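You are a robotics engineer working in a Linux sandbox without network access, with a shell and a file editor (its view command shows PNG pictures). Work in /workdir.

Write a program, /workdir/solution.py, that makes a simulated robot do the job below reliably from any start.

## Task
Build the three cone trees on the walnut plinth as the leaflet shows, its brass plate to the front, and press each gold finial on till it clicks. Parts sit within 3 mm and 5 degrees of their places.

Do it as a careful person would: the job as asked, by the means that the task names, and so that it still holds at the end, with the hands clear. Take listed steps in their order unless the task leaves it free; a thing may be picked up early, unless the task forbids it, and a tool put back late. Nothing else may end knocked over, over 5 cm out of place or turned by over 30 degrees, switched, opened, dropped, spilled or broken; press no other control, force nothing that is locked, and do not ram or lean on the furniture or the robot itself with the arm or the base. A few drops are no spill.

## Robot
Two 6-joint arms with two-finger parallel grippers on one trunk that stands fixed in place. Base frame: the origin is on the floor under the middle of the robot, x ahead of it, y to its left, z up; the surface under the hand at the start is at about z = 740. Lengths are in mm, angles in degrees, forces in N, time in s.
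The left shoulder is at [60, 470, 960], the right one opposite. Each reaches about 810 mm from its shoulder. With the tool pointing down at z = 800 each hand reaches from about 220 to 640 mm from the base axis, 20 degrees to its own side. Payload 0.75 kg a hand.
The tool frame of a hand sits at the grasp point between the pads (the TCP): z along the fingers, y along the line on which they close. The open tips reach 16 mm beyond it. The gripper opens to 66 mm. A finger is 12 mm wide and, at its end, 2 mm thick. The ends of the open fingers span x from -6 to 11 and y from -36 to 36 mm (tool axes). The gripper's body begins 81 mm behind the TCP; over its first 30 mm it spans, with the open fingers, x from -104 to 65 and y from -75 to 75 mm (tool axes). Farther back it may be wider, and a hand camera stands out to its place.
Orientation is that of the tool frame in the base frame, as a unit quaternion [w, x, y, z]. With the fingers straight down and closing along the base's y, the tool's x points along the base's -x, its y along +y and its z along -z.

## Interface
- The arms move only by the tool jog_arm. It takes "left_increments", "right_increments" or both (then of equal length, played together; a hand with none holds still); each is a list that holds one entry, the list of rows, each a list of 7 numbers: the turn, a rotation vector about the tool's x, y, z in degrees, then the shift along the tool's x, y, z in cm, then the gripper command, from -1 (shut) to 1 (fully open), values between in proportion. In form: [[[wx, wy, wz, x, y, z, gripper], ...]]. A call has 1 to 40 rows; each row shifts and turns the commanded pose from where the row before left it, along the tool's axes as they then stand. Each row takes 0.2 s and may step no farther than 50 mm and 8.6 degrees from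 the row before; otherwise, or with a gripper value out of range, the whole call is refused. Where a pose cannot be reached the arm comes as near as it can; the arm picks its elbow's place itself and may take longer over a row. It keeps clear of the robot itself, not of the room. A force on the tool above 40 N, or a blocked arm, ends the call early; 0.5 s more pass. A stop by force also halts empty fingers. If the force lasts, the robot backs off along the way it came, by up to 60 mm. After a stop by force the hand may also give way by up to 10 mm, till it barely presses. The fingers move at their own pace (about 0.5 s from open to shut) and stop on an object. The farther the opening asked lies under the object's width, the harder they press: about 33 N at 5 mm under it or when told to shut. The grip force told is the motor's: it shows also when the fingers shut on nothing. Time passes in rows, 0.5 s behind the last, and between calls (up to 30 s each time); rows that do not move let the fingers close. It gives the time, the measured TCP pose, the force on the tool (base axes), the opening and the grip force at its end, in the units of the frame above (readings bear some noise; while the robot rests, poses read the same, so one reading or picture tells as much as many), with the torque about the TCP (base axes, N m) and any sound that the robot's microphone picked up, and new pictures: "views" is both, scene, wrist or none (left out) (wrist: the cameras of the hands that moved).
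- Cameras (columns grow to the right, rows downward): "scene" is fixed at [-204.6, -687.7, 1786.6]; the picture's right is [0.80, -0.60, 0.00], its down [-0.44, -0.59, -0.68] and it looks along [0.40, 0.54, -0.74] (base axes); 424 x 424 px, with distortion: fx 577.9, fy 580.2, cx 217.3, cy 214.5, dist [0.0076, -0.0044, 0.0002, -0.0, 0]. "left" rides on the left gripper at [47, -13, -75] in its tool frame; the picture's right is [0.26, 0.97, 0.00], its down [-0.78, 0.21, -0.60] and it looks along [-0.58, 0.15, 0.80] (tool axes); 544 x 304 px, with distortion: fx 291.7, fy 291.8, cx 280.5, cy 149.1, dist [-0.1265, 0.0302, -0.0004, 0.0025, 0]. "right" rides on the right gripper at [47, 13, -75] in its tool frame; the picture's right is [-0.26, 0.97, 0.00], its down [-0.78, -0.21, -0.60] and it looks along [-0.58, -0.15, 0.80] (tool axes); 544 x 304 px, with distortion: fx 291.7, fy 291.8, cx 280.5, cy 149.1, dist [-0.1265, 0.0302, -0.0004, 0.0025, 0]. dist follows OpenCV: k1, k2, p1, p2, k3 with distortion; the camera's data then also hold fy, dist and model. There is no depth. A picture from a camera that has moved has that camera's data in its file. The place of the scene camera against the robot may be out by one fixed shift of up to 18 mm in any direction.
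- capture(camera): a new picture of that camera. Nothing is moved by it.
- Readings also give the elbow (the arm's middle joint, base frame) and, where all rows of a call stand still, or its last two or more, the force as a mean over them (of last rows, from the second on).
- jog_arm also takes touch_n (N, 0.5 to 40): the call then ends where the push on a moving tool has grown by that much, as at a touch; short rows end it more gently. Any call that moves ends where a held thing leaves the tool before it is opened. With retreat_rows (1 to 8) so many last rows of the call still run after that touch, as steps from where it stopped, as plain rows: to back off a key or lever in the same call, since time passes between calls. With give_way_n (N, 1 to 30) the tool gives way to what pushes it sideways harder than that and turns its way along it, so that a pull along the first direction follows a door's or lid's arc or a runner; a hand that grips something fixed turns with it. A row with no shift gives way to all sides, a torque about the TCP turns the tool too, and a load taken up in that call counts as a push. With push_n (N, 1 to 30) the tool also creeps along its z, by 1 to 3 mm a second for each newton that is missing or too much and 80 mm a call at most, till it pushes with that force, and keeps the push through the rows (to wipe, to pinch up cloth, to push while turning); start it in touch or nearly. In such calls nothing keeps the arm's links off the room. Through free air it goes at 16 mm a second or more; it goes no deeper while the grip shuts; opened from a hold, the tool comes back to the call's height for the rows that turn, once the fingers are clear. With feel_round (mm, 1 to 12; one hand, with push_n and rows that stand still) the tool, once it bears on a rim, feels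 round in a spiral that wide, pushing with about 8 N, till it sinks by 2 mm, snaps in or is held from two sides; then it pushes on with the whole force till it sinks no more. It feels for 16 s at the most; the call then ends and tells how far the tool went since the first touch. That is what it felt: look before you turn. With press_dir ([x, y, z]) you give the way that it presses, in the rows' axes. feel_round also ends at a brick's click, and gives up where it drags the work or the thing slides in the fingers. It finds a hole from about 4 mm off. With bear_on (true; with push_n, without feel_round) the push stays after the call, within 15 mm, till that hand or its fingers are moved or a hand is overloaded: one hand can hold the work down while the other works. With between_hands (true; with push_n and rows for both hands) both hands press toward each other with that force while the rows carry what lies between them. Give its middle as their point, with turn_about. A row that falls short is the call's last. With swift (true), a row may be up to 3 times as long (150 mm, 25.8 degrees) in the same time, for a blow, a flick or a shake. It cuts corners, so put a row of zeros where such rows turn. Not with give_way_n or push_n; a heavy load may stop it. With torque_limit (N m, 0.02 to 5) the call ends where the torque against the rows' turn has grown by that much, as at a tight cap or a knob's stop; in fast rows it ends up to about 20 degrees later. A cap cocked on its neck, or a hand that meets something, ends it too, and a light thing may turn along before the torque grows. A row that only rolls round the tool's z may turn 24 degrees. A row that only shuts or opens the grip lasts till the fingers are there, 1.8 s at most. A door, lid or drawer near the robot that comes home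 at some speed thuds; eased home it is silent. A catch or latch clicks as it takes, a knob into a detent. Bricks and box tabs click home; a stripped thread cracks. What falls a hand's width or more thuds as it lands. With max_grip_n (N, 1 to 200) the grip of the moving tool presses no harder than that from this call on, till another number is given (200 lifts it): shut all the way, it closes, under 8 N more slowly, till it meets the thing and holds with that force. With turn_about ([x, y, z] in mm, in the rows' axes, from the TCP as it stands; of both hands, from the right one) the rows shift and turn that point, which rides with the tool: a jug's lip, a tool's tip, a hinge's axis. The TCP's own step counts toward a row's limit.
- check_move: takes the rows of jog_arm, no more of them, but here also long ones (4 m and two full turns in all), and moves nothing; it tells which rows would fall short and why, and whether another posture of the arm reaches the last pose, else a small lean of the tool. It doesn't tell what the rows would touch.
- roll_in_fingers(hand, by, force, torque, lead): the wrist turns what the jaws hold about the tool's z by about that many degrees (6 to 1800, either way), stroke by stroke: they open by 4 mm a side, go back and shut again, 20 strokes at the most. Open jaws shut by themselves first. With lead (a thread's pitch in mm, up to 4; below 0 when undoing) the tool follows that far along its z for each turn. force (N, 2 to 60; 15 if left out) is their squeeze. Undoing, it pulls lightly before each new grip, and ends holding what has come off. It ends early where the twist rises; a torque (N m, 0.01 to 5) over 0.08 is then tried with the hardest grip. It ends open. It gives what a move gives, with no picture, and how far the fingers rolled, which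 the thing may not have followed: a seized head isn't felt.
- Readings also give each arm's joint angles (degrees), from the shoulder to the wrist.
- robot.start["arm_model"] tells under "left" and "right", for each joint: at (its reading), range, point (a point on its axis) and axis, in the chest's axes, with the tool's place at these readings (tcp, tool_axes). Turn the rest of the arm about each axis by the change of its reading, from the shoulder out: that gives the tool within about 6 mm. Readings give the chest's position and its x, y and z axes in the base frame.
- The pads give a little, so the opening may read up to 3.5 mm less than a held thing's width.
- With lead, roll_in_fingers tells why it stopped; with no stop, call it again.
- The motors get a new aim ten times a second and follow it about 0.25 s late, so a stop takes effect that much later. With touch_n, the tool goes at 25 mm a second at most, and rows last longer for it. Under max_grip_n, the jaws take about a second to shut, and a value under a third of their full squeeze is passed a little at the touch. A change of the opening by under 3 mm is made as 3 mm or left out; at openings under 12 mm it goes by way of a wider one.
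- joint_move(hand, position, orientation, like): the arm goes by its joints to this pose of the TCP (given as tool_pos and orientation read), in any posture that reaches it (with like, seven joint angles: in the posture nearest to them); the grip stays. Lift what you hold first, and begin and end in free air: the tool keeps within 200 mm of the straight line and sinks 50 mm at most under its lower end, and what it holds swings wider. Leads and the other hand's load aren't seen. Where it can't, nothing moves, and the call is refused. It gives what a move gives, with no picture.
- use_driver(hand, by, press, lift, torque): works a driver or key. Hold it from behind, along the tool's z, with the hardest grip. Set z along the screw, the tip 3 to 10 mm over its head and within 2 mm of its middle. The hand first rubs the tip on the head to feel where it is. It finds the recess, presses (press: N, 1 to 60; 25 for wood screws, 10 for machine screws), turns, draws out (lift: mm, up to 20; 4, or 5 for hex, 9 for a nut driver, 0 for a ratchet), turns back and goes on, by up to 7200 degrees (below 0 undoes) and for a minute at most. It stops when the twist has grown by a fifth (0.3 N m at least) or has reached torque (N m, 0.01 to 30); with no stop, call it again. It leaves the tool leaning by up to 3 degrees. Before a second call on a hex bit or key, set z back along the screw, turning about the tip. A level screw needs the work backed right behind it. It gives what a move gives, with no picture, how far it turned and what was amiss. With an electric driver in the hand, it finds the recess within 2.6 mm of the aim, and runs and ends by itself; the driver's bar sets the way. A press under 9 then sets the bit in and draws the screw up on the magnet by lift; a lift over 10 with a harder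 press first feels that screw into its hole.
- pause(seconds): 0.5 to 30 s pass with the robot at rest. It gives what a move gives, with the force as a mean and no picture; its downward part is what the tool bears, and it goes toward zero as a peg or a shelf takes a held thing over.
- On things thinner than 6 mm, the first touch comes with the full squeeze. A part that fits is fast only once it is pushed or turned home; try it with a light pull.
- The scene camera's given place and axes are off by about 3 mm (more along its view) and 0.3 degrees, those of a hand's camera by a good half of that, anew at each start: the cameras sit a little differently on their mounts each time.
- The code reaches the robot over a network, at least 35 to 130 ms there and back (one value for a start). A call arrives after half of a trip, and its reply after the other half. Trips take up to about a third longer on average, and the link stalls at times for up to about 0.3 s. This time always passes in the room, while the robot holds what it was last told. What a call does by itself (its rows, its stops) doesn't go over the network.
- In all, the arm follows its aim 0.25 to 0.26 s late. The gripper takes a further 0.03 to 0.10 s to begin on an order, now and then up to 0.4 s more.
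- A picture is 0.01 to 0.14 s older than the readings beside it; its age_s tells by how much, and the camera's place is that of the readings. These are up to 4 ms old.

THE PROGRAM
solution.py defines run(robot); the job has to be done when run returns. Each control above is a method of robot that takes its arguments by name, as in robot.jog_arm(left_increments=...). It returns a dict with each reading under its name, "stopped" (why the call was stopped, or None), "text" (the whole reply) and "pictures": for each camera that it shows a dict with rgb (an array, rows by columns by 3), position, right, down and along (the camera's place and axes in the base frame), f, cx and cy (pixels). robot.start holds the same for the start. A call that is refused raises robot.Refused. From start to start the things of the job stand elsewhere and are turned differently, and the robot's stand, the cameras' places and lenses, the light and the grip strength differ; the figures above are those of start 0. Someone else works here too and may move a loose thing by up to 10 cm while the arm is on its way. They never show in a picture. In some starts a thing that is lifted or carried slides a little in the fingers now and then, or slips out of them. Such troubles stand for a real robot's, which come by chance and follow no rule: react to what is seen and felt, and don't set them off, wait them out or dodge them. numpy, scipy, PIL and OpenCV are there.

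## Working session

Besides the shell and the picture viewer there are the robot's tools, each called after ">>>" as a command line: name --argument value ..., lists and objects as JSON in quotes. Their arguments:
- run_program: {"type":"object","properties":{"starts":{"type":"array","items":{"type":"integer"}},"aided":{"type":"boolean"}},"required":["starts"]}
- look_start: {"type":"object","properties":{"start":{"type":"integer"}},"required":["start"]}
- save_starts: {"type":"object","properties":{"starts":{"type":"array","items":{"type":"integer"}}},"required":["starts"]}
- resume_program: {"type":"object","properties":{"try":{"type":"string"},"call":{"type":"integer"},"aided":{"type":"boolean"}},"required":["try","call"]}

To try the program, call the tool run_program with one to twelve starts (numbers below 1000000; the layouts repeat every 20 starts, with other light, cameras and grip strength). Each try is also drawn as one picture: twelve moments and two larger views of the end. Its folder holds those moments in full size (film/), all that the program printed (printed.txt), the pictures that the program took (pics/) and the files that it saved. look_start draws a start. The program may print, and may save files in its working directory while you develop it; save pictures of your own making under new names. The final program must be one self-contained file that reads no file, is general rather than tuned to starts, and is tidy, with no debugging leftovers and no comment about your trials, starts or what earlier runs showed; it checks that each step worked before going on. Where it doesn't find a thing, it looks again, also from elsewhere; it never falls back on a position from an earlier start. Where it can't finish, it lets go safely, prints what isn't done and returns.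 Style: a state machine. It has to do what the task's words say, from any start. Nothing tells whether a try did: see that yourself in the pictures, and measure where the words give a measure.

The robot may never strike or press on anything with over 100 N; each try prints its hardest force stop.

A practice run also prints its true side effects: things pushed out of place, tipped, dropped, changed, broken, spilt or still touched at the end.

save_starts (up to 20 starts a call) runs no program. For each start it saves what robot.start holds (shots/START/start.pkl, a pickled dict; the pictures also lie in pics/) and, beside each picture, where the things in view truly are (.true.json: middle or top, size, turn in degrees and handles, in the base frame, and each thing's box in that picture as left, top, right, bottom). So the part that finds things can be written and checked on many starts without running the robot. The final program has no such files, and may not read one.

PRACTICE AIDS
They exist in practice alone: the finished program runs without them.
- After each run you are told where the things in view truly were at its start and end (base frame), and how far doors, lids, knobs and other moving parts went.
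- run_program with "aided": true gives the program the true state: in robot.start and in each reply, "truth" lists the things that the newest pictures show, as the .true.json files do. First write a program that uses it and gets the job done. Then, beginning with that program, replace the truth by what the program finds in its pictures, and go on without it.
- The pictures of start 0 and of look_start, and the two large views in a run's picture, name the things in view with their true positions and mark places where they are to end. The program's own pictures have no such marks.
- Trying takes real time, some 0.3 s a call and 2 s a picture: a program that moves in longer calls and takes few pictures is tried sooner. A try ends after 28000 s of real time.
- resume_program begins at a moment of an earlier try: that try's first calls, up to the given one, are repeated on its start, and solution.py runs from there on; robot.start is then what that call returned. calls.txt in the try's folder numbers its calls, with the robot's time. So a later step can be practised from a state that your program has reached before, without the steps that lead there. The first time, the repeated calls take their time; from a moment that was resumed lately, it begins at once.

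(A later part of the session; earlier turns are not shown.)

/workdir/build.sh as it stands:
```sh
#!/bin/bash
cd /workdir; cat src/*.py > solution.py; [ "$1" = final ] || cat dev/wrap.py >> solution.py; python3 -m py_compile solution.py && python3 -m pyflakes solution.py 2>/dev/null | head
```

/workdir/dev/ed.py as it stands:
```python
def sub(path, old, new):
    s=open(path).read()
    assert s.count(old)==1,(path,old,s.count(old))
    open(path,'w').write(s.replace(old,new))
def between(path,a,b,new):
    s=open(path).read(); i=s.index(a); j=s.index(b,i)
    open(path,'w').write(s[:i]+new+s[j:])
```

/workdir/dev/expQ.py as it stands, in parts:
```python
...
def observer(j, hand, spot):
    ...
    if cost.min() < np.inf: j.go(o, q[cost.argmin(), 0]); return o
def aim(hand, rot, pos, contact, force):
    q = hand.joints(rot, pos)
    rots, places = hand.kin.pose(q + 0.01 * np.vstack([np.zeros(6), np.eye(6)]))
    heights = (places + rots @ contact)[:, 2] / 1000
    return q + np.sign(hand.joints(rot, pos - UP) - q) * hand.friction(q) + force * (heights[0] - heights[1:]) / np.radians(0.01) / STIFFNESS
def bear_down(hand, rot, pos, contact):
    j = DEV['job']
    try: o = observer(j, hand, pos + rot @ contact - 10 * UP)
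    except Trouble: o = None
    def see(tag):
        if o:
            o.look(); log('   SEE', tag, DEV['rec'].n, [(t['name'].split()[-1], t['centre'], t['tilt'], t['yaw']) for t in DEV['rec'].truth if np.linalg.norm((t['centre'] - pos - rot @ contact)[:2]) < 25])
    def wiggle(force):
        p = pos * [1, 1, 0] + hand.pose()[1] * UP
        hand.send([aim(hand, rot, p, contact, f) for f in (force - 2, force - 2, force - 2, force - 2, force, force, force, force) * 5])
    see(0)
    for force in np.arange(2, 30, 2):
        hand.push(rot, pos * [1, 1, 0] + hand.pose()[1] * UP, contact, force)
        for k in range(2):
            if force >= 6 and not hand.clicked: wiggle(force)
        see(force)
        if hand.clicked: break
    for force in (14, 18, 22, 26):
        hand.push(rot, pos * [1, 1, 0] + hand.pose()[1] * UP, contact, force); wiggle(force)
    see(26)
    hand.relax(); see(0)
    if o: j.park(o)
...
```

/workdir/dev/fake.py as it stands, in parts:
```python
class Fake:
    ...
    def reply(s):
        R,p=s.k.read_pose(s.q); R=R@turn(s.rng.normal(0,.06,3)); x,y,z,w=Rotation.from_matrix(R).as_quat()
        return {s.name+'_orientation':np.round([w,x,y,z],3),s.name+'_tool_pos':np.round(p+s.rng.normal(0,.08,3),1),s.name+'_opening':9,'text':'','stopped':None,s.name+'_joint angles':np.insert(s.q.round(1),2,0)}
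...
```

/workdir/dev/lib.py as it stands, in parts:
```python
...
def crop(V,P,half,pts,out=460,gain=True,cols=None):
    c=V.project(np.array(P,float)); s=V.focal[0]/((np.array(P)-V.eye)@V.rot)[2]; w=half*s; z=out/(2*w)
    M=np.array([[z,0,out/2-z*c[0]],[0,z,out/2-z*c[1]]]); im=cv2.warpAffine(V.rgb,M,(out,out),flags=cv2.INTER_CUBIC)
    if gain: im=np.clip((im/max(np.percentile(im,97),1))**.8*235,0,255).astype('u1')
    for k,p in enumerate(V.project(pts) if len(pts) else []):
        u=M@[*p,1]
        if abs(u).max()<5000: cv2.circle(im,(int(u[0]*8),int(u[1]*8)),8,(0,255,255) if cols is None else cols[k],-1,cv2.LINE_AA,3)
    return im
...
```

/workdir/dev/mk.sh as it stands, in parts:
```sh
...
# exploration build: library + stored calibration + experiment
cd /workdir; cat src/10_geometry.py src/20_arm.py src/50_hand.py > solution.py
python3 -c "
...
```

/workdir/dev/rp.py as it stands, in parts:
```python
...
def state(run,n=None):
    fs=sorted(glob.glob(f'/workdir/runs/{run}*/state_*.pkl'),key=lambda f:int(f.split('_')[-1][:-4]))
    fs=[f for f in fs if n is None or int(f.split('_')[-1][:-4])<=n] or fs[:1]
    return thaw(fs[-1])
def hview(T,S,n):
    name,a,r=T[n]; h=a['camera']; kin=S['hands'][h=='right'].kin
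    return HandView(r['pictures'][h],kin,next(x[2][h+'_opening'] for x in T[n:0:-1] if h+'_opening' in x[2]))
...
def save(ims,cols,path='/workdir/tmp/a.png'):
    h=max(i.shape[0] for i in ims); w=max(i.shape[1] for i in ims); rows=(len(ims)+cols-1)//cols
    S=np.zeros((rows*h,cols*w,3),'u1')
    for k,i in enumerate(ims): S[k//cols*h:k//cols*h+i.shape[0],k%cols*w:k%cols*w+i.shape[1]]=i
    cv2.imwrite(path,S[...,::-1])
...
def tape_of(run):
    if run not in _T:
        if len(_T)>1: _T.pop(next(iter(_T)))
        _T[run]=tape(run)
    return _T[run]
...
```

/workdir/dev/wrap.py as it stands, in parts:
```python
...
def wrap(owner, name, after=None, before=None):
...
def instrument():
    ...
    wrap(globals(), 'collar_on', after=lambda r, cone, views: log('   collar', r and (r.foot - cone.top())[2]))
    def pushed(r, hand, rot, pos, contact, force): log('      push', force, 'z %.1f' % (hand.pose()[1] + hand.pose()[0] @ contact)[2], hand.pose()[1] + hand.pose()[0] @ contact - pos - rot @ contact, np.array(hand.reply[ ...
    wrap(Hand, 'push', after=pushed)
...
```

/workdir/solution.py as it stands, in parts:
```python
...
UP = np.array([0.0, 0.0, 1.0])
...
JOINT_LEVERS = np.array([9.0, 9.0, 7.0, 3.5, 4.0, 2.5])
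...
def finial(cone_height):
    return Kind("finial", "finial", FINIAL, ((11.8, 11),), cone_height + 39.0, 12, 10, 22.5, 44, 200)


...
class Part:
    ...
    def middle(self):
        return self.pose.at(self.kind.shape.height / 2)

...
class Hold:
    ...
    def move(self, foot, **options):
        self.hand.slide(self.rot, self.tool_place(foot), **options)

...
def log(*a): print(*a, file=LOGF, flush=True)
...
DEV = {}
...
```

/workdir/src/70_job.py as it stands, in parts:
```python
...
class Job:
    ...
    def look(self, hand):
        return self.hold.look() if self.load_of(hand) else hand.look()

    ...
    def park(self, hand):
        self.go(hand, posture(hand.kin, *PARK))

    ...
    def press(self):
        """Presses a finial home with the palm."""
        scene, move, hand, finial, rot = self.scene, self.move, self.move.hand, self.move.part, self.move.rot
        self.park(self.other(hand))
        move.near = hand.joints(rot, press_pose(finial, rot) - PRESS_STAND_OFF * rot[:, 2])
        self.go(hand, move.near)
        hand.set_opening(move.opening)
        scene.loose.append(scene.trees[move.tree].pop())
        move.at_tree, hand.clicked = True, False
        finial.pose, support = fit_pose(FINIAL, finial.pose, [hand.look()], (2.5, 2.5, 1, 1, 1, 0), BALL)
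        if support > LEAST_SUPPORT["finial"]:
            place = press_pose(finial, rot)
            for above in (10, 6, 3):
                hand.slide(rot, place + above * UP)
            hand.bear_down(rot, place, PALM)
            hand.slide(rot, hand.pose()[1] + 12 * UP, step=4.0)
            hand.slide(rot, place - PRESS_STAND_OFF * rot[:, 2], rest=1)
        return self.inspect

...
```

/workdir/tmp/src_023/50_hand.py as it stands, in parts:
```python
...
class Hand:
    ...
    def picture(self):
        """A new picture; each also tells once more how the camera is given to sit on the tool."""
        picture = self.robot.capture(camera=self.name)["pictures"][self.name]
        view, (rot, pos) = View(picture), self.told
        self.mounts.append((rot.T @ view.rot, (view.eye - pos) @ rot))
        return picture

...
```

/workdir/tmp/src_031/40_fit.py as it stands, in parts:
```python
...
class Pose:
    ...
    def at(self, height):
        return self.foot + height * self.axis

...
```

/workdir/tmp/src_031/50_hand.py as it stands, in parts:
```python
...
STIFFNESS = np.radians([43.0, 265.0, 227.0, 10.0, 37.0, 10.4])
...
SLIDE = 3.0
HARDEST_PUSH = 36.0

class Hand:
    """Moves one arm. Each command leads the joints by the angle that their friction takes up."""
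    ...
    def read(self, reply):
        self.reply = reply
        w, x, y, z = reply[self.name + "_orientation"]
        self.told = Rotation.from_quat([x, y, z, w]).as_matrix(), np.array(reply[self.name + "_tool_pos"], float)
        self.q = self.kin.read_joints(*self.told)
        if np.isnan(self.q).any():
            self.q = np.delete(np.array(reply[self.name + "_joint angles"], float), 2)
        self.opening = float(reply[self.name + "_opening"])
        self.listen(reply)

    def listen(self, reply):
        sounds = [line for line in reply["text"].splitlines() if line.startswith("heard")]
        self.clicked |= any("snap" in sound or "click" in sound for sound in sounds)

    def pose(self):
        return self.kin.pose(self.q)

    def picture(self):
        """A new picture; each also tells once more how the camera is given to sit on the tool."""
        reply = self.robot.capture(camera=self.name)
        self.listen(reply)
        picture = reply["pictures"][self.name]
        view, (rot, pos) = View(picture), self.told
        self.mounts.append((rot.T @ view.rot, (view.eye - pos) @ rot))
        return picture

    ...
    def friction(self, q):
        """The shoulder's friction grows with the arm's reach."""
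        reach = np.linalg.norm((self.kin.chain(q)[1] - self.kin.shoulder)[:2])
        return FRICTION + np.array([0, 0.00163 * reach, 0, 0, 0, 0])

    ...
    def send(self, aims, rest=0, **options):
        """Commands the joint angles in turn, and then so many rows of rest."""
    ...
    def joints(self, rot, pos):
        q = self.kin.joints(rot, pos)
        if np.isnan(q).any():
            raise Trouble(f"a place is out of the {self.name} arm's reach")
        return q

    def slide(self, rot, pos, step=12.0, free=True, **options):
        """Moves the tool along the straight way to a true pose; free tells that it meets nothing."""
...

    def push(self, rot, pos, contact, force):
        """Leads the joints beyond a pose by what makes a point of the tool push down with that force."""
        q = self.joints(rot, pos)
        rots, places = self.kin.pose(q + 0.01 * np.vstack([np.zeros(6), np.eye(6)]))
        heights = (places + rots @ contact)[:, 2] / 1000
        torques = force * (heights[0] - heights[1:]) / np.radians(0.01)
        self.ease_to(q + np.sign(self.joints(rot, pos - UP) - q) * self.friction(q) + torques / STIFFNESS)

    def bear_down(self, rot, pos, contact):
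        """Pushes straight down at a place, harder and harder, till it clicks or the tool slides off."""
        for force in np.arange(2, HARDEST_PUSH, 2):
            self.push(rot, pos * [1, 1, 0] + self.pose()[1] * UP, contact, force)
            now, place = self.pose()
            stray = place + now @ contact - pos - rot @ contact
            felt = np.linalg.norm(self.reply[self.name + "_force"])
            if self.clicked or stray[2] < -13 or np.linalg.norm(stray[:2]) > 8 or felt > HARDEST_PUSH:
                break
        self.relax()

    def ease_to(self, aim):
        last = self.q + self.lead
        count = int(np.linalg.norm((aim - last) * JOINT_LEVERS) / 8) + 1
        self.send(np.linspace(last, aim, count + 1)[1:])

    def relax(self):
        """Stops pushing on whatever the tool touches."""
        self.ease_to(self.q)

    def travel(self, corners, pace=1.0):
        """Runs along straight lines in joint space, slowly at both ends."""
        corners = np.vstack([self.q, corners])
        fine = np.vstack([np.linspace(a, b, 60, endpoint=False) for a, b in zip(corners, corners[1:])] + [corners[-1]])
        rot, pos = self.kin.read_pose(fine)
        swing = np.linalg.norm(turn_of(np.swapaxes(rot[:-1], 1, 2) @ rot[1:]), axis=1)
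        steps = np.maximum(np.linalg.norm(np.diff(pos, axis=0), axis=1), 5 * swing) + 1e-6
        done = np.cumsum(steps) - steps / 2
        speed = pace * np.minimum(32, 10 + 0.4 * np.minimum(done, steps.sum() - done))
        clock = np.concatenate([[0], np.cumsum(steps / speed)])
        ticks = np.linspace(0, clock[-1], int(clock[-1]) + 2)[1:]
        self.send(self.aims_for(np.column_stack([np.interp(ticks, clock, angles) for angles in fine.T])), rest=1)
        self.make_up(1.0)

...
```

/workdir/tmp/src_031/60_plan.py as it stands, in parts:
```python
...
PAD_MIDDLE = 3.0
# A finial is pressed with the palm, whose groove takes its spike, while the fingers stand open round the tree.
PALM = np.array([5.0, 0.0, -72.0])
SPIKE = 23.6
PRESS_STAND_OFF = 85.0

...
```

```bash
cd /workdir && cat > tmp/e.py <<'EOF'
exec(open('dev/ed.py').read())
sub('src/60_plan.py','''# A finial is pressed with the palm, whose groove takes its spike, while the fingers stand open round the tree.
PALM = np.array([5.0, 0.0, -72.0])
SPIKE = 23.6
PRESS_STAND_OFF = 85.0''','''# A finial is pressed with the palm, whose slot takes its spike, while the fingers stand open round the tree.
PALM = np.array([-1.2, 0.0, -68.7])
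SPIKE = 17.0
PRESS_STAND_OFF = 88.0''')
sub('src/50_hand.py','''        sounds = [line for line in reply["text"].splitlines() if line.startswith("heard")]
        self.clicked |= any("snap" in sound or "click" in sound for sound in sounds)''','''        self.heard = "".join(line for line in reply["text"].splitlines() if line.startswith("heard"))
        self.clicked |= "snap" in self.heard or "click" in self.heard''')
between('src/50_hand.py','    def bear_down(','    def ease_to(','''    def bear_down(self, rot, pos, contact):
        """Pushes straight down at a place, harder and harder, till something is heard or the tool slides off."""
        aim = pos
        for force in np.arange(3, HARDEST_PUSH, 3):
            self.push(rot, aim * [1, 1, 0] + self.pose()[1] * UP, contact, force)
            now, place = self.pose()
            stray = place + now @ contact - pos - rot @ contact
            aim = pos + np.clip(aim - pos - 0.5 * stray, -3, 3)
            felt = np.linalg.norm(self.reply[self.name + "_force"])
            if self.clicked or self.heard or stray[2] < -10 or np.linalg.norm(stray[:2]) > 8 or felt > HARDEST_PUSH:
                break
        self.relax()

''')
sub('src/70_job.py','''            for above in (10, 6, 3):
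                hand.slide(rot, place + above * UP)
            hand.bear_down(rot, place, PALM)
            hand.slide(rot, hand.pose()[1] + 12 * UP, step=4.0)''','''            upright = place + (scene.holes[move.tree] - finial.middle()) * [1, 1, 0]
            for above in (18, 13, 8):
                hand.slide(rot, place + above * UP)
            hand.slide(rot, (place + upright) / 2 + 3 * UP)
            hand.bear_down(rot, upright, PALM)
            hand.slide(rot, upright + 14 * UP, step=4.0)''')
EOF
cat dev/ed.py; python3 tmp/e.py; sed -n '/def bear_down/,/def relax/p' src/50_hand.py
python3 - <<'EOF'
s=open('/workdir/dev/expQ.py').read()
a=s.index('def aim(hand')
s=s[:a]+'''_bear = Hand.bear_down
def bear_down(hand, rot, pos, contact):
    j = DEV['job']
    try: o = observer(j, hand, pos + rot @ contact - 10 * UP)
    except Trouble: o = None
    def see(tag):
        if o:
            o.look(); log('   SEE', tag, DEV['rec'].n, [(t['name'].split()[-1], t['centre'], t['tilt'], t['yaw']) for t in DEV['rec'].truth if np.linalg.norm((t['centre'] - pos - rot @ contact)[:2]) < 25])
    log('   SEE toolx', rot[:, 0], 'hole', j.scene.holes[j.move.tree]); see(0)
    push = hand.push
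    hand.push = lambda *a: (push(*a), see(a[-1]))
    _bear(hand, rot, pos, contact); del hand.push
    see(0)
    if o: j.park(o)
Hand.bear_down = bear_down
'''
open('/workdir/dev/expR.py','w').write(s)
EOF
./build.sh; cat dev/expR.py >> solution.py; python3 -m py_compile solution.py
```

```text
def sub(path, old, new):
    s=open(path).read()
    assert s.count(old)==1,(path,old,s.count(old))
    open(path,'w').write(s.replace(old,new))
def between(path,a,b,new):
    s=open(path).read(); i=s.index(a); j=s.index(b,i)
    open(path,'w').write(s[:i]+new+s[j:])
    def bear_down(self, rot, pos, contact):
        """Pushes straight down at a place, harder and harder, till something is heard or the tool slides off."""
        aim = pos
        for force in np.arange(3, HARDEST_PUSH, 3):
            self.push(rot, aim * [1, 1, 0] + self.pose()[1] * UP, contact, force)
            now, place = self.pose()
            stray = place + now @ contact - pos - rot @ contact
            aim = pos + np.clip(aim - pos - 0.5 * stray, -3, 3)
            felt = np.linalg.norm(self.reply[self.name + "_force"])
            if self.clicked or self.heard or stray[2] < -10 or np.linalg.norm(stray[:2]) > 8 or felt > HARDEST_PUSH:
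                break
        self.relax()

    def ease_to(self, aim):
        last = self.q + self.lead
        count = int(np.linalg.norm((aim - last) * JOINT_LEVERS) / 8) + 1
        self.send(np.linspace(last, aim, count + 1)[1:])

    def relax(self):
```

>>> run_program --starts '[100,114]' --aided true

```text
start 100: the program ran to its end; ended at 590 s after 378 calls; force stops 1, the hardest at 40 N; side effects: none; picture: runs/036_start100/film.png
truly, at the start (base frame, mm): medium rod middle [490.0, -80.0, 832.0], turned -90.0 degrees; medium disc middle [240.0, 235.0, 756.0], turned -90.0 degrees; striped tree cone middle [347.0, -242.0, 796.0], turned -167.0 degrees; daisy collar middle [484.0, 386.0, 756.0], turned -136.0 degrees; long rod middle [490.0, 60.0, 842.0], turned -90.0 degrees; wooden spool middle [538.0, 3.0, 763.0], turned 129.0 degrees; large disc middle [481.0, 213.0, 756.0], turned -5.0 degrees; paisley tree cone middle [474.0, -256.0, 806.0], turned -156.0 degrees; daisy collar middle [271.0, 354.0, 756.0], turned -15.0 degrees; short rod middle [490.0, -10.0, 822.0], turned -90.0 degrees; wooden spool middle [246.0, -101.0, 763.0], turned 162.0 degrees; small disc middle [392.0, 371.0, 756.0], turned 144.0 degrees; brocade tree cone middle [240.0, -265.0, 786.0], turned 50.0 degrees; daisy collar middle [288.0, 438.0, 756.0], turned -47.0 degrees; gold finial middle [436.0, -368.0, 757.0], turned 123.0 degrees; gold finial middle [355.0, -380.0, 761.0], turned -90.0 degrees
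truly, at the end (base frame, mm): medium rod middle [353.0, 95.0, 838.0], turned -67.0 degrees; wooden spool middle [259.0, 13.0, 763.0], turned -101.0 degrees; medium disc middle [240.0, 235.0, 756.0], turned -90.0 degrees; striped tree cone middle [347.0, -242.0, 796.0], turned -167.0 degrees; daisy collar middle [484.0, 386.0, 756.0], turned -136.0 degrees; long rod middle [354.0, -9.0, 848.0], turned -149.0 degrees; wooden spool middle [538.0, 3.0, 763.0], turned 129.0 degrees; large disc middle [481.0, 213.0, 756.0], turned -5.0 degrees; paisley tree cone middle [474.0, -256.0, 806.0], turned -156.0 degrees; daisy collar middle [271.0, 354.0, 756.0], turned -15.0 degrees; short rod middle [354.0, -115.0, 828.0], turned -131.0 degrees; wooden spool middle [246.0, -101.0, 763.0], turned 162.0 degrees; small disc middle [392.0, 371.0, 756.0], turned 144.0 degrees; brocade tree cone middle [240.0, -265.0, 786.0], turned 50.0 degrees; daisy collar middle [288.0, 438.0, 756.0], turned -47.0 degrees; gold finial middle [353.0, 95.0, 928.0], turned 84.0 degrees
trouble: the right arm stopped early: stopped in row 1 (right hand): the force on the tool passed its limit at 40 N (the readings are from after the stop); the commanded pose is now the measured one
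; return f.getvalue()
                                                                                                ~~~~~~~~~^^^
AttributeError: Can't get local object 'bear_down.<locals>.<lambda>'

built [2, 2, 2] calls 378 cpu 66 MB 302

start 114: the program ran to its end; ended at 472 s after 305 calls; force stops 0; side effects: none; picture: runs/036_start114/film.png
truly, at the start (base frame, mm): medium rod middle [490.0, -80.0, 832.0], turned -90.0 degrees; wooden spool middle [230.0, 90.0, 763.0], turned -90.0 degrees; medium disc middle [240.0, 235.0, 756.0], turned -90.0 degrees; striped tree cone middle [355.0, -265.0, 796.0], turned -90.0 degrees; daisy collar middle [499.0, 374.0, 756.0], turned 83.0 degrees; long rod middle [490.0, 60.0, 842.0], turned -90.0 degrees; wooden spool middle [440.0, -43.0, 763.0], turned 93.0 degrees; large disc middle [521.0, 257.0, 756.0], turned -129.0 degrees; paisley tree cone middle [463.0, -256.0, 806.0], turned 1.0 degrees; daisy collar middle [362.0, 423.0, 756.0], turned 155.0 degrees; short rod middle [490.0, -10.0, 822.0], turned -90.0 degrees; wooden spool middle [260.0, 161.0, 763.0], turned -28.0 degrees; small disc middle [359.0, 219.0, 756.0], turned 95.0 degrees; brocade tree cone middle [240.0, -265.0, 786.0], turned 50.0 degrees; daisy collar middle [267.0, 401.0, 756.0], turned 120.0 degrees; gold finial middle [445.0, -380.0, 761.0], turned -90.0 degrees
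truly, at the end (base frame, mm): medium rod middle [354.0, 95.0, 838.0], turned -133.0 degrees; wooden spool middle [230.0, 90.0, 763.0], turned -90.0 degrees; medium disc middle [240.0, 235.0, 756.0], turned -90.0 degrees; striped tree cone middle [355.0, -265.0, 796.0], turned -90.0 degrees; daisy collar middle [499.0, 374.0, 756.0], turned 83.0 degrees; long rod middle [356.0, -12.0, 848.0], turned -103.0 degrees; wooden spool middle [440.0, -43.0, 763.0], turned 93.0 degrees; large disc middle [521.0, 257.0, 756.0], turned -129.0 degrees; paisley tree cone middle [463.0, -256.0, 806.0], turned 1.0 degrees; daisy collar middle [362.0, 423.0, 756.0], turned 155.0 degrees; short rod middle [354.0, -116.0, 828.0], turned -82.0 degrees; wooden spool middle [260.0, 161.0, 763.0], turned -28.0 degrees; small disc middle [359.0, 219.0, 756.0], turned 95.0 degrees; brocade tree cone middle [240.0, -265.0, 786.0], turned 50.0 degrees; daisy collar middle [267.0, 401.0, 756.0], turned 120.0 degrees; gold finial middle [359.0, -14.0, 948.0], turned -95.0 degrees
not done: the right tree lacks small disc, brocade cone, collar, finial
not done: the middle tree lacks large disc, paisley cone, collar, finial
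not done: the left tree lacks medium disc, striped cone, collar, finial
not done: the middle tree's finial stands off its place
built [2, 2, 2] calls 305 cpu 42 MB 305
```

```bash
cd /workdir; for r in runs/036*; do echo $r; grep -E "push|SEE|!!|TROUBLE|press|Error|see_placed" $r/log.txt | cut -c1-170; done
```

```text
runs/036_start100
   fit see_placed d [-0.1 -0.4  0.1] foot [ 352.6 -114.   753.4] tilt 0.3 sup 0.66 T[355.0, -115.0, 828.0] 0
   fit see_placed d [ 0.1 -0.1 -0. ] foot [352.4  -8.  753.4] tilt 0.1 sup 0.83 T[355.0, -10.0, 848.0] 0
   fit see_placed d [-0.3  0.6 -0. ] foot [351.4  97.9 752.9] tilt 0.0 sup 0.73 T[353.0, 96.0, 838.0] 0
   fit see_placed d [-0.3  1.  -0.5] foot [ 352.4 -112.5  893.7] tilt 0.6 sup 0.72 T[354.0, -115.0, 909.0] 0
   == right press finial [ 352.4 -112.5  893.7] tilt 1 -> 0 None lean 1 q [49.6 24.3 84.   1.5 71.6 54.9]
[188 t280 c34] press
   fit press d [ 0.5 -0.6  0.1] foot [ 352.9 -113.   893.8] tilt 0.7 sup 0.74 T[354.0, -115.0, 909.0] 0
   SEE toolx [-1.   0.1 -0. ] hole [ 352.8 -113.6  775.3]
   SEE 0 197 [('rod', [355.0, -115.0, 828.0], 0, -131.0), ('finial', [355.0, -115.0, 909.0], 0, 7.0)]
      push 3.0 z 912.9 [ 0.2 -0.1 -0.7] [3.1 2.8 8.8] 66.0
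   SEE 3.0 199 [('rod', [355.0, -113.0, 827.0], 1, -131.0), ('finial', [355.0, -112.0, 908.0], 1, 11.0)]
      !! 200 None ['heard: snap']
      push 6.0 z 911.9 [-0.6  0.1 -1. ] [ 1.4  1.8 10. ] 66.0
   SEE 6.0 201 [('rod', [354.0, -113.0, 827.0], 2, -131.0), ('finial', [354.0, -111.0, 907.0], 1, 11.0)]
   SEE 0 203 [('rod', [354.0, -113.0, 827.0], 2, -131.0), ('finial', [354.0, -110.0, 907.0], 2, 11.0)]
   fit see_placed d [ 0.1  0.7 -1.2] foot [ 352.8 -112.9  893.1] tilt 0.5 sup 0.71 T[354.0, -114.0, 908.0] 0
   fit see_placed d [1.6 0.5 1.2] foot [353.3  97.7 915.1] tilt 0.9 sup 0.68 T[353.0, 96.0, 929.0] 0
   == left press finial [353.3  97.7 915.1] tilt 1 -> 2 None lean 1 q [50.6 25.6 77.8  2.8 75.9 56.6]
[237 t358 c39] press
   fit press d [-2.4 -0.2 -0.3] foot [350.7  97.5 914.9] tilt 0.9 sup 0.70 T[353.0, 96.0, 929.0] 0
   SEE toolx [-1.  -0.1 -0. ] hole [351.7  97.3 774.9]
   SEE 0 247 [('rod', [354.0, 96.0, 838.0], 0, -67.0), ('finial', [353.0, 96.0, 929.0], 0, 84.0)]
      push 3.0 z 932.8 [ 0.2  0.6 -1.7] [ 3.5 -3.5  8.1] 65.5
   SEE 3.0 249 [('rod', [354.0, 96.0, 838.0], 1, -67.0), ('finial', [355.0, 96.0, 928.0], 1, 84.0)]
      push 6.0 z 932.5 [ 0.7  0.7 -0.3] [ 3.8 -4.  13.7] 65.5
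   SEE 6.0 251 [('rod', [354.0, 96.0, 837.0], 1, -67.0), ('finial', [355.0, 96.0, 928.0], 1, 84.0)]
      push 9.0 z 932.3 [ 1.1  0.6 -0.2] [ 5.4 -7.5 18.7] 65.5
   SEE 9.0 253 [('rod', [354.0, 96.0, 837.0], 1, -67.0), ('finial', [355.0, 96.0, 928.0], 1, 84.0)]
      push 12.0 z 932.3 [ 1.4  0.7 -0. ] [ 1.8 -2.2 17.5] 65.5
   SEE 12.0 255 [('rod', [354.0, 96.0, 837.0], 1, -67.0), ('finial', [355.0, 96.0, 928.0], 1, 84.0)]
      push 15.0 z 932.0 [ 1.5  1.  -0.2] [ 0.7 -2.8 19.6] 65.5
   SEE 15.0 257 [('rod', [354.0, 96.0, 837.0], 0, -67.0), ('finial', [354.0, 96.0, 928.0], 1, 84.0)]
      !! 258 None ['heard: snap']
      push 18.0 z 930.8 [ 1.3  1.6 -1.3] [ 5.4 -6.  25.9] 65.5
   SEE 18.0 259 [('rod', [353.0, 96.0, 837.0], 0, -67.0), ('finial', [354.0, 97.0, 927.0], 1, 84.0)]
   SEE 0 261 [('rod', [354.0, 96.0, 838.0], 1, -67.0), ('finial', [354.0, 97.0, 927.0], 1, 84.0)]
   fit see_placed d [-0.5  0.2 -0.3] foot [351.   97.7 913.6] tilt 0.7 sup 0.71 T[353.0, 96.0, 928.0] 0
   fit see_placed d [-0.3  1.2  0.6] foot [351.9  -6.8 935. ] tilt 0.8 sup 0.73 T[354.0, -9.0, 949.0] 0
   == right press finial [351.9  -6.8 935. ] tilt 1 -> 1 None lean 6 q [57.1 37.8 53.   1.2 84.   2.5]
[294 t447 c43] press
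   fit press d [-0.4 -0.7 -0.4] foot [351.4  -7.7 934.6] tilt 1.7 sup 0.70 T[354.0, -9.0, 949.0] 0
   SEE toolx [-0.6 -0.8 -0.1] hole [352.2  -7.9 775.4]
   SEE 0 303 [('rod', [354.0, -9.0, 848.0], 0, -118.0), ('finial', [353.0, -10.0, 949.0], 0, 54.0)]
      push 3.0 z 953.1 [-1.4  0.4 -1. ] [1.2 1.6 8.5] 66.0
   SEE 3.0 305 [('rod', [352.0, -9.0, 848.0], 1, -148.0), ('finial', [351.0, -9.0, 948.0], 1, -1.0)]
      push 6.0 z 952.6 [-2.7  0.7 -0.5] [-4.5 -7.5  8.8] 66.0
   SEE 6.0 307 [('rod', [350.0, -8.0, 847.0], 3, -148.0), ('finial', [346.0, -5.0, 947.0], 3, -3.0)]
      push 9.0 z 951.6 [-3.7  1.6 -1. ] [-0.9 -1.2 15. ] 66.0
   SEE 9.0 309 [('rod', [351.0, -8.0, 847.0], 2, -150.0), ('finial', [347.0, -6.0, 947.0], 3, -4.0)]
      push 12.0 z 951.6 [-4.8  2.3 -0. ] [ 0.8  3.3 16.3] 66.0
   SEE 12.0 311 [('rod', [351.0, -8.0, 847.0], 2, -150.0), ('finial', [347.0, -5.0, 947.0], 3, -4.0)]
      push 15.0 z 951.5 [-5.   2.1 -0.1] [ 2.9  6.3 22.3] 66.0
   SEE 15.0 313 [('rod', [350.0, -8.0, 847.0], 3, -150.0), ('finial', [346.0, -6.0, 947.0], 3, -4.0)]
      push 18.0 z 951.4 [-5.1  2.2 -0.1] [ 5.2  8.6 24.8] 66.0
   SEE 18.0 315 [('rod', [350.0, -8.0, 847.0], 3, -150.0), ('finial', [346.0, -6.0, 947.0], 3, -4.0)]
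      push 21.0 z 951.5 [-5.6  2.   0.1] [ 2.4  6.  22.2] 66.0
   SEE 21.0 317 [('rod', [350.0, -8.0, 847.0], 3, -149.0), ('finial', [346.0, -7.0, 947.0], 3, -4.0)]
      push 24.0 z 951.4 [-5.7  1.8 -0.1] [ 4.8  8.2 31.4] 66.0
   SEE 24.0 319 [('rod', [350.0, -8.0, 847.0], 3, -149.0), ('finial', [346.0, -7.0, 947.0], 3, -4.0)]
      push 27.0 z 951.4 [-6.2  1.2  0. ] [ 3.1  6.5 32.7] 66.0
   SEE 27.0 321 [('rod', [350.0, -8.0, 847.0], 3, -149.0), ('finial', [345.0, -7.0, 947.0], 3, -4.0)]
      !! 322 stopped in row 1 (right hand): the force on the tool passed its limit at 40 N (the readings are from after the stop); the commanded pose is now the measured 
   TROUBLE 322 the right arm stopped early: stopped in row 1 (right hand): the force on the tool passed its limit at 40 N (the readings are from after the stop); the comm
   fit see_placed d [0. 0. 0.] foot [351.7  -7.9 933.5] tilt 0.0 sup 0.00 T[354.0, -9.0, 948.0] 0
   fit see_placed d [-0.3  0.5  0.8] foot [351.4  -7.6 934.3] tilt 0.7 sup 0.64 T[353.0, 95.0, 928.0] 0
AttributeError: Can't get local object 'bear_down.<locals>.<lambda>'
runs/036_start114
   fit see_placed d [-0.3 -0.7  0. ] foot [357.2  -8.8 752.9] tilt 0.2 sup 0.76 T[355.0, -11.0, 848.0] 0
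   fit see_placed d [ 0.1 -0.   0.2] foot [ 356.7 -113.6  753.4] tilt 0.3 sup 0.62 T[354.0, -116.0, 828.0] 0
   fit see_placed d [ 0.  -0.1  0. ] foot [355.5  96.9 752.6] tilt 0.1 sup 0.82 T[354.0, 95.0, 838.0] 0
   fit see_placed d [-1.1  1.   0.4] foot [356.2  -7.4 934.3] tilt 1.9 sup 0.60 T[354.0, -10.0, 949.0] 0
   == right press finial [356.2  -7.4 934.3] tilt 2 -> 1 None lean 7 q [57.4 38.4 52.4 -0.2 84.8 -2.2]
[185 t298 c35] press
   fit press d [-0.2 -0.3  0. ] foot [356.   -7.7 934.3] tilt 2.1 sup 0.60 T[354.0, -10.0, 949.0] 0
   SEE toolx [-0.5 -0.9 -0.1] hole [357.5  -8.  774.9]
   SEE 0 194 [('rod', [354.0, -10.0, 848.0], 0, -107.0), ('finial', [354.0, -10.0, 949.0], 0, -96.0)]
      push 3.0 z 951.8 [-0.4  0.4 -2.3] [ 3.9  5.6 11.2] 65.9
   SEE 3.0 196 [('rod', [356.0, -11.0, 847.0], 1, -108.0), ('finial', [358.0, -12.0, 948.0], 1, -100.0)]
      !! 197 None ['heard: snap']
      push 6.0 z 950.4 [-1.   0.3 -1.4] [ 5.2  7.8 15.7] 65.9
   SEE 6.0 198 [('rod', [359.0, -13.0, 847.0], 4, -105.0), ('finial', [364.0, -17.0, 947.0], 4, -96.0)]
   SEE 0 200 [('rod', [357.0, -12.0, 848.0], 2, -103.0), ('finial', [360.0, -14.0, 947.0], 2, -95.0)]
   fit see_placed d [ 3.2 -3.5 -0.1] foot [361.  -11.  933.8] tilt 3.0 sup 0.58 T[359.0, -14.0, 948.0] 2
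   fit see_placed d [-0.6  1.5 -0.1] foot [ 356.  -112.   894.1] tilt 0.6 sup 0.69 T[359.0, -14.0, 948.0] 2
   == right press finial [ 356.  -112.   894.1] tilt 1 -> 0 None lean 1 q [50.5 25.  82.9 -0.5 72.6 -9. ]
[231 t360 c38] press
   fit press d [ 0.2 -0.4  0.1] foot [ 356.3 -112.3  894.2] tilt 0.5 sup 0.72 T[359.0, -14.0, 948.0] 2
   SEE toolx [-0.5 -0.9 -0. ] hole [ 356.7 -113.6  775.2]
   SEE 0 240 [('rod', [354.0, -115.0, 828.0], 0, -82.0)]
      push 3.0 z 912.4 [-0.1  0.5 -1.8] [-0.9 -0.6  5.8] 65.9
   SEE 3.0 242 [('rod', [354.0, -115.0, 828.0], 0, -82.0)]
      push 6.0 z 911.7 [-0.2  1.  -0.7] [ 3.3  5.3 13.9] 65.9
   SEE 6.0 244 [('rod', [354.0, -115.0, 827.0], 0, -82.0)]
      push 9.0 z 911.5 [-0.5  0.7 -0.2] [ 4.4  5.2 17.3] 65.9
   SEE 9.0 246 [('rod', [354.0, -116.0, 827.0], 0, -82.0)]
      !! 247 None ['heard: snap']
      push 12.0 z 910.8 [-0.4 -0.1 -0.7] [ 3.1  5.4 18.5] 65.9
   SEE 12.0 248 [('rod', [354.0, -116.0, 827.0], 0, -82.0)]
   SEE 0 250 [('rod', [354.0, -116.0, 828.0], 0, -82.0)]
   fit see_placed d [-0.4  0.6 -0.8] foot [ 356.4 -112.9  893.5] tilt 0.5 sup 0.76 T[359.0, -14.0, 948.0] 2
   fit see_placed d [0.4 0.7 0.8] foot [355.8  97.5 914.4] tilt 0.5 sup 0.80 T[359.0, -14.0, 948.0] 2
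   == left press finial [355.8  97.5 914.4] tilt 1 -> 2 None lean 1 q [49.8 25.9 77.2  4.3 77.5 57.4]
[281 t430 c40] press
   fit press d [-2.9  2.5  0.2] foot [352.8  99.8 914.5] tilt 1.2 sup 0.61 T[359.0, -14.0, 948.0] 2
   SEE toolx [-1.  -0.2 -0. ] hole [355.4  96.9 774.6]
   SEE 0 291 [('rod', [354.0, 95.0, 838.0], 0, -133.0)]
      push 3.0 z 932.4 [-1.6  1.  -2. ] [-0.4  0.6  5.9] 65.5
   SEE 3.0 293 [('rod', [353.0, 96.0, 838.0], 1, -133.0)]
      push 6.0 z 932.0 [-2.5  1.5 -0.4] [-5.3  7.5 11.1] 65.5
   SEE 6.0 295 [('rod', [353.0, 96.0, 837.0], 1, -133.0)]
      !! 296 None ['heard: snap']
      push 9.0 z 931.1 [-2.8  1.5 -0.9] [-5.8  7.9 13.1] 65.5
   SEE 9.0 297 [('rod', [353.0, 95.0, 837.0], 1, -133.0)]
   SEE 0 299 [('rod', [353.0, 95.0, 838.0], 1, -133.0)]
   fit see_placed d [0.6 1.  0.3] foot [355.9  97.8 913.9] tilt 1.2 sup 0.74 T[359.0, -14.0, 948.0] 2
```

```bash
cd /workdir && grep -n -A14 '!! 322' runs/036_start100/log.txt | cut -c1-330; grep -n '!!' runs/036_start100/log.txt | cut -c1-330; sed -n '/\[2[6-9][0-9] t/,/\[294 t447 c43\] press/p' runs/036_start100/log.txt | tail -22 | cut -c1-250
```

```text
224:      !! 322 stopped in row 1 (right hand): the force on the tool passed its limit at 40 N (the readings are from after the stop); the commanded pose is now the measured one []
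225-   TROUBLE 322 the right arm stopped early: stopped in row 1 (right hand): the force on the tool passed its limit at 40 N (the readings are from after the stop); the commanded pose is now the measured one
226-[322 t476 c47] recover
227-[325 t480 c47] survey
228-      go left 2 [ -7.1 -25.8 113.9   5.4  92.4  -7.3] miss [-2.1  4.3 -2.4]
229-      go right 2 [ -5.5 -26.6 114.1   2.5  92.4  -6.1] miss [-1.8 -2.7 -0.3]
230-      go left 1 [  0.7 -27.3 120.7   1.3  95.6  -9.4] miss [ 0.1 -0.2  0.1]
231-      go left 1 [ 24.3   3.2  87.4  11.4 107.2  25.9] miss [ 0.8  0.7 -3.1]
232-      go left 1 [ 32.   34.8  47.7  12.2  95.2 102.9] miss [ 2.  -1.4 -4.6]
233-      go left 1 [61.1  7.6 85.   8.6 93.8 41.2] miss [-1.4  0.3  0. ]
234-      go left 1 [55.4  7.1 79.5  2.9 92.8 -4.2] miss [-0.2  0.7 -0.5]
235-      go left 1 [ 46.1   6.6  80.5   1.  101.7 -14.2] miss [0.8 0.2 0.4]
236-      go left 1 [ 54.6  11.6  79.7  -3.3  96.2 -35.8] miss [-1.   0.3 -0.5]
237-      go left 1 [ 62.3  28.6  62.5 -32.3 109.2 -63.9] miss [-0.9 -0.9 -2.3]
238-      go left 1 [ 36.5  33.1  45.5   3.4 100.6 -83.4] miss [ 3.1 -0.3 -0.2]
111:      !! 200 None ['heard: snap']
164:      !! 258 None ['heard: snap']
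224:      !! 322 stopped in row 1 (right hand): the force on the tool passed its limit at 40 N (the readings are from after the stop); the commanded pose is now the measured one []
   fit measured d [-0.7  2.2 -0.4] foot [351.4  -6.1 884.5] tilt 0.2 sup 0.62 T[354.0, -114.0, 908.0] 0
[270 t413 c42] approach
      go right 3 [ 49.8  16.8 127.3 -22.   65.6 154.7] miss [-0.4  2.6  2. ]
   fit approach d [ 0.7 -0.7 -0. ] foot [ 264.9 -379.7  746.2] tilt 0.1 sup 0.72 T[265.0, -380.0, 761.0] 0
[273 t422 c43] grasp
   grip [ 2.9  0.  10.7] lean 35.0 open 21.1 y off -1.2
[279 t429 c43] carry
   held 280 [ 3.2  0.1 10.7] lean 35.3 side -0.0 sup 0.75 open 21.1 mid [ 266.3 -379.1  806.1] T[266.0, -380.0, 805.0] 0
[280 t429 c43] mate
      go right 2 [58.2 16.7 90.1 -3.2 38.7  6.3] miss [ 0.2 -0.7 -5.5]
   held 282 [ 3.2  0.1 10.7] lean 35.2 side -0.1 sup 0.67 open 21.1 mid [351.6  -6.8 971.2] T[353.0, -10.0, 970.0] 1
   fit measured d [ 0.4 -0.  -0.3] foot [351.3  -6.1 884.2] tilt 0.7 sup 0.57 T[353.0, -10.0, 970.0] 1
      sink 288 True 791:(0.1 0.3 -0.5) 952:(-0.1 -0.0 -1.0) 949:(0.5 -0.4 -0.4) 947:(0.3 0.6 1.5) 946:(-0.0 -0.4 -1.4) 943:(0.3 -1.1 -1.2) 941:(0.7 -0.9 -0.6)
      sink 290 True 938:(0.4 0.5 -0.4) 935:(-0.2 -0.3 -0.7)
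[290 t442 c43] release
[293 t447 c43] inspect
   fit see_placed d [-0.3  1.2  0.6] foot [351.9  -6.8 935. ] tilt 0.8 sup 0.73 T[354.0, -9.0, 949.0] 0
   book 1 finial True 1
   book 1 finial True 1
[294 t447 c43] choose
   == right press finial [351.9  -6.8 935. ] tilt 1 -> 1 None lean 6 q [57.1 37.8 53.   1.2 84.   2.5]
[294 t447 c43] press
```

```bash
cd /workdir && cat > dev/t62.py <<'EOF'
exec(open('/workdir/dev/rp.py').read())
np.set_printoptions(precision=1,suppress=True,linewidth=200)
ims=[]
for run,ns in (('036_start114',((194,196,198,200),)),('036_start100',((303,305,307,321),(197,199,201,203)))):
    T=tape_of(run)
    for g in ns:
        S=state(run,g[0]); fin=[t[-1] for t,p in zip(S['scene'].trees,S['presses']) if len(t)==2 and not p][0]
        for n in g:
            V=hview(T,S,n); ims.append(crop(V,fin.pose.at(20),60,[],400))
    print(T[g[1]][2]['text'])
save(ims,4)
EOF
python3 dev/t62.py
```

```text
taken
taken
```

View /workdir/tmp/a.png

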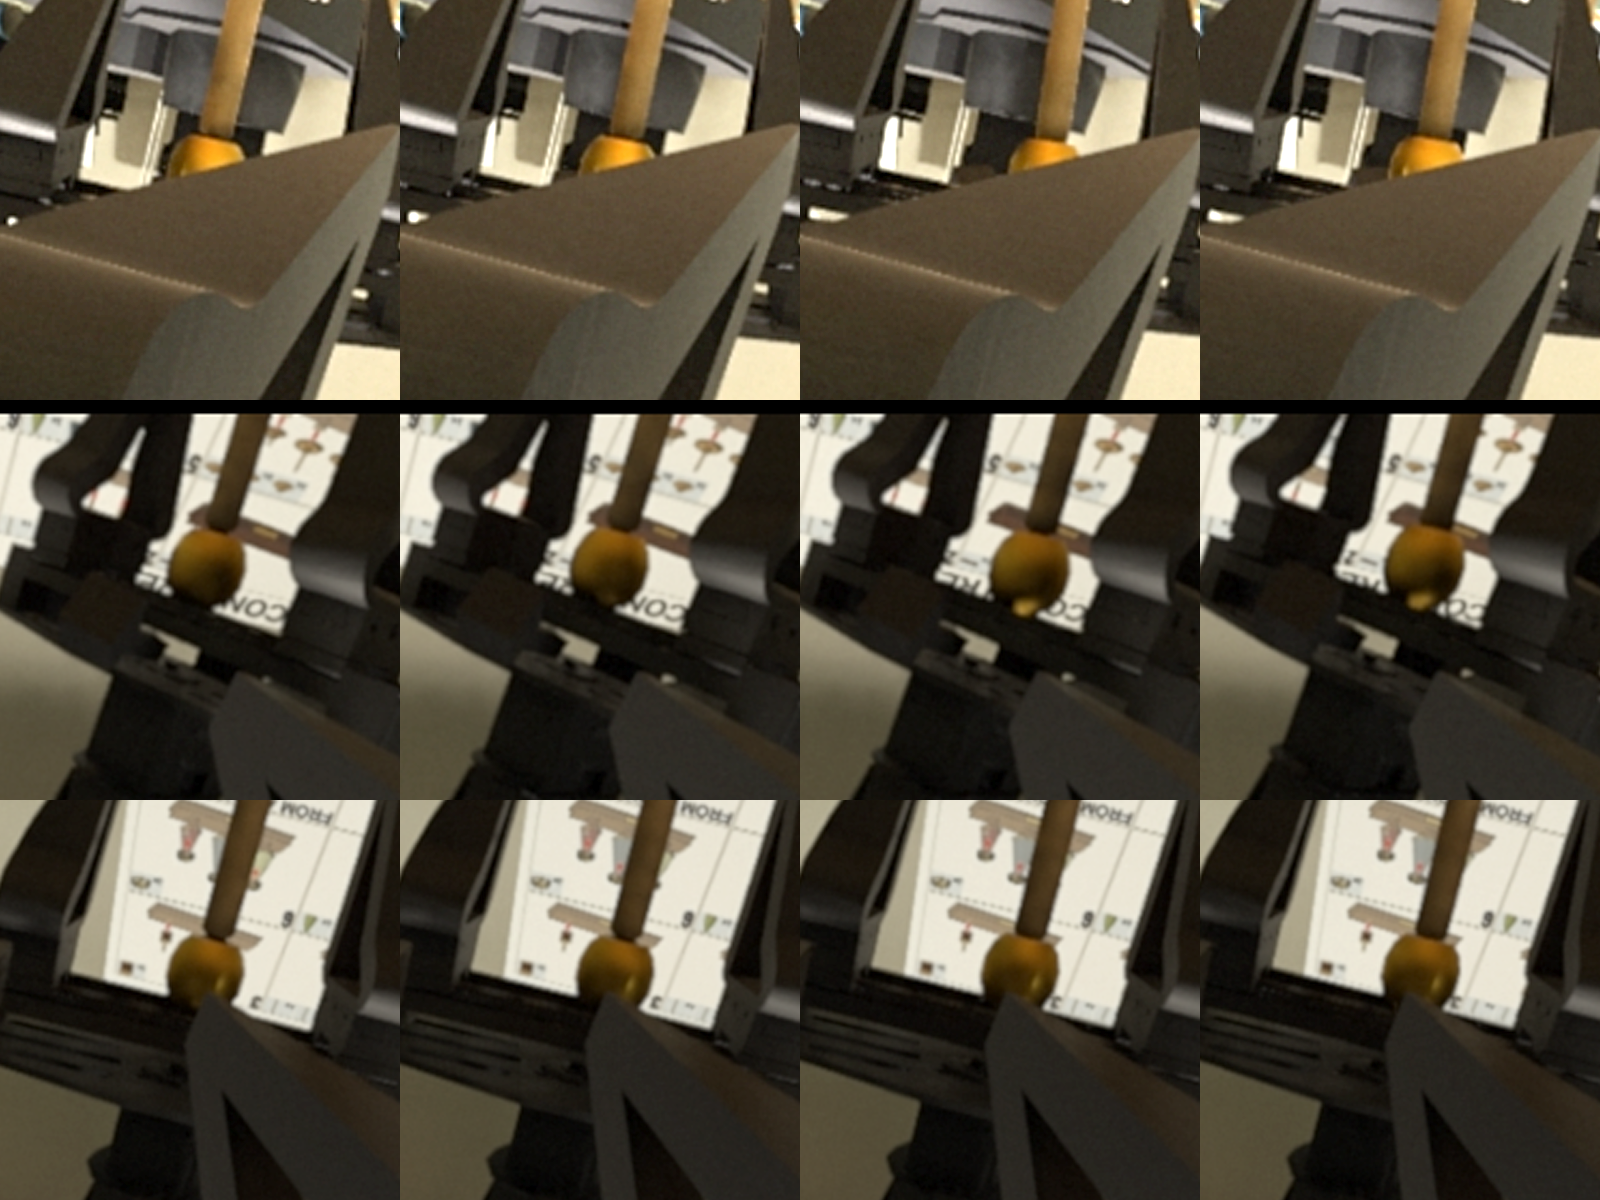

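```bash
cd /workdir; cat > tmp/e.py <<'EOF'
exec(open('dev/ed.py').read())
between('src/50_hand.py','    def push(','    def relax(','''    def pushing(self, rot, pos, contact, force):
        """The command under which a point of the tool pushes down with that force, in that pose."""
        q = self.joints(rot, pos)
        rots, places = self.kin.pose(q + 0.01 * np.vstack([np.zeros(6), np.eye(6)]))
        heights = (places + rots @ contact)[:, 2] / 1000
        torques = force * (heights[0] - heights[1:]) / np.radians(0.01)
        return q + np.sign(self.joints(rot, pos - UP) - q) * self.friction(q) + torques / STIFFNESS

    def push(self, rot, pos, contact, forces):
        """Goes through some forces, a row for each, at the height at which the tool is."""
        self.send([self.pushing(rot, pos * [1, 1, 0] + self.pose()[1] * UP, contact, force) for force in forces])

    def bear_down(self, rot, pos, contact):
        """Gives short pushes at a place, each harder than the last, till something is heard or the tool slides off."""
        self.push(rot, pos, contact, [1, 2])
        for force in PUSHES:
            now, place = self.pose()
            stray = place + now @ contact - pos - rot @ contact
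            if self.clicked or self.heard or stray[2] < -10 or np.linalg.norm(stray[:2]) > 8:
                break
            self.push(rot, pos, contact, force * np.array([0.35, 0.7, 1, 1, 0.4, 0]))
        self.relax()

''')
between('src/50_hand.py','    def relax(','    def travel(','''    def relax(self):
        """Stops pushing on whatever the tool touches."""
        count = int(np.linalg.norm(self.lead * JOINT_LEVERS) / 8) + 1
        self.send(np.linspace(self.q + self.lead, self.q, count + 1)[1:])

''')
sub('src/50_hand.py','HARDEST_PUSH = 36.0','PUSHES = (11, 17, 22, 26, 29)')
sub('src/50_hand.py','''        self.listen(reply)

    def listen(self, reply):
''','')
sub('src/50_hand.py','''        reply = self.robot.capture(camera=self.name)
        self.listen(reply)
        picture = reply["pictures"][self.name]
''','''        picture = self.robot.capture(camera=self.name)["pictures"][self.name]
''')
sub('dev/wrap.py',"log('      push', force,","log('      push', max(force),")
sub('dev/expR.py',"""    push = hand.push
    hand.push = lambda *a: (push(*a), see(a[-1]))
    _bear(hand, rot, pos, contact); del hand.push""","""    push = hand.push
    hand.push = lambda *a: (push(*a), max(a[-1]) > 3 and see(max(a[-1])))
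    try: _bear(hand, rot, pos, contact)
    finally: del hand.push""")
EOF
python3 tmp/e.py; grep -n "ease_to\|HARDEST\|listen" src/*.py; ./build.sh; cat dev/expR.py >> solution.py; python3 -m py_compile solution.py
```

```text
(no output)
```

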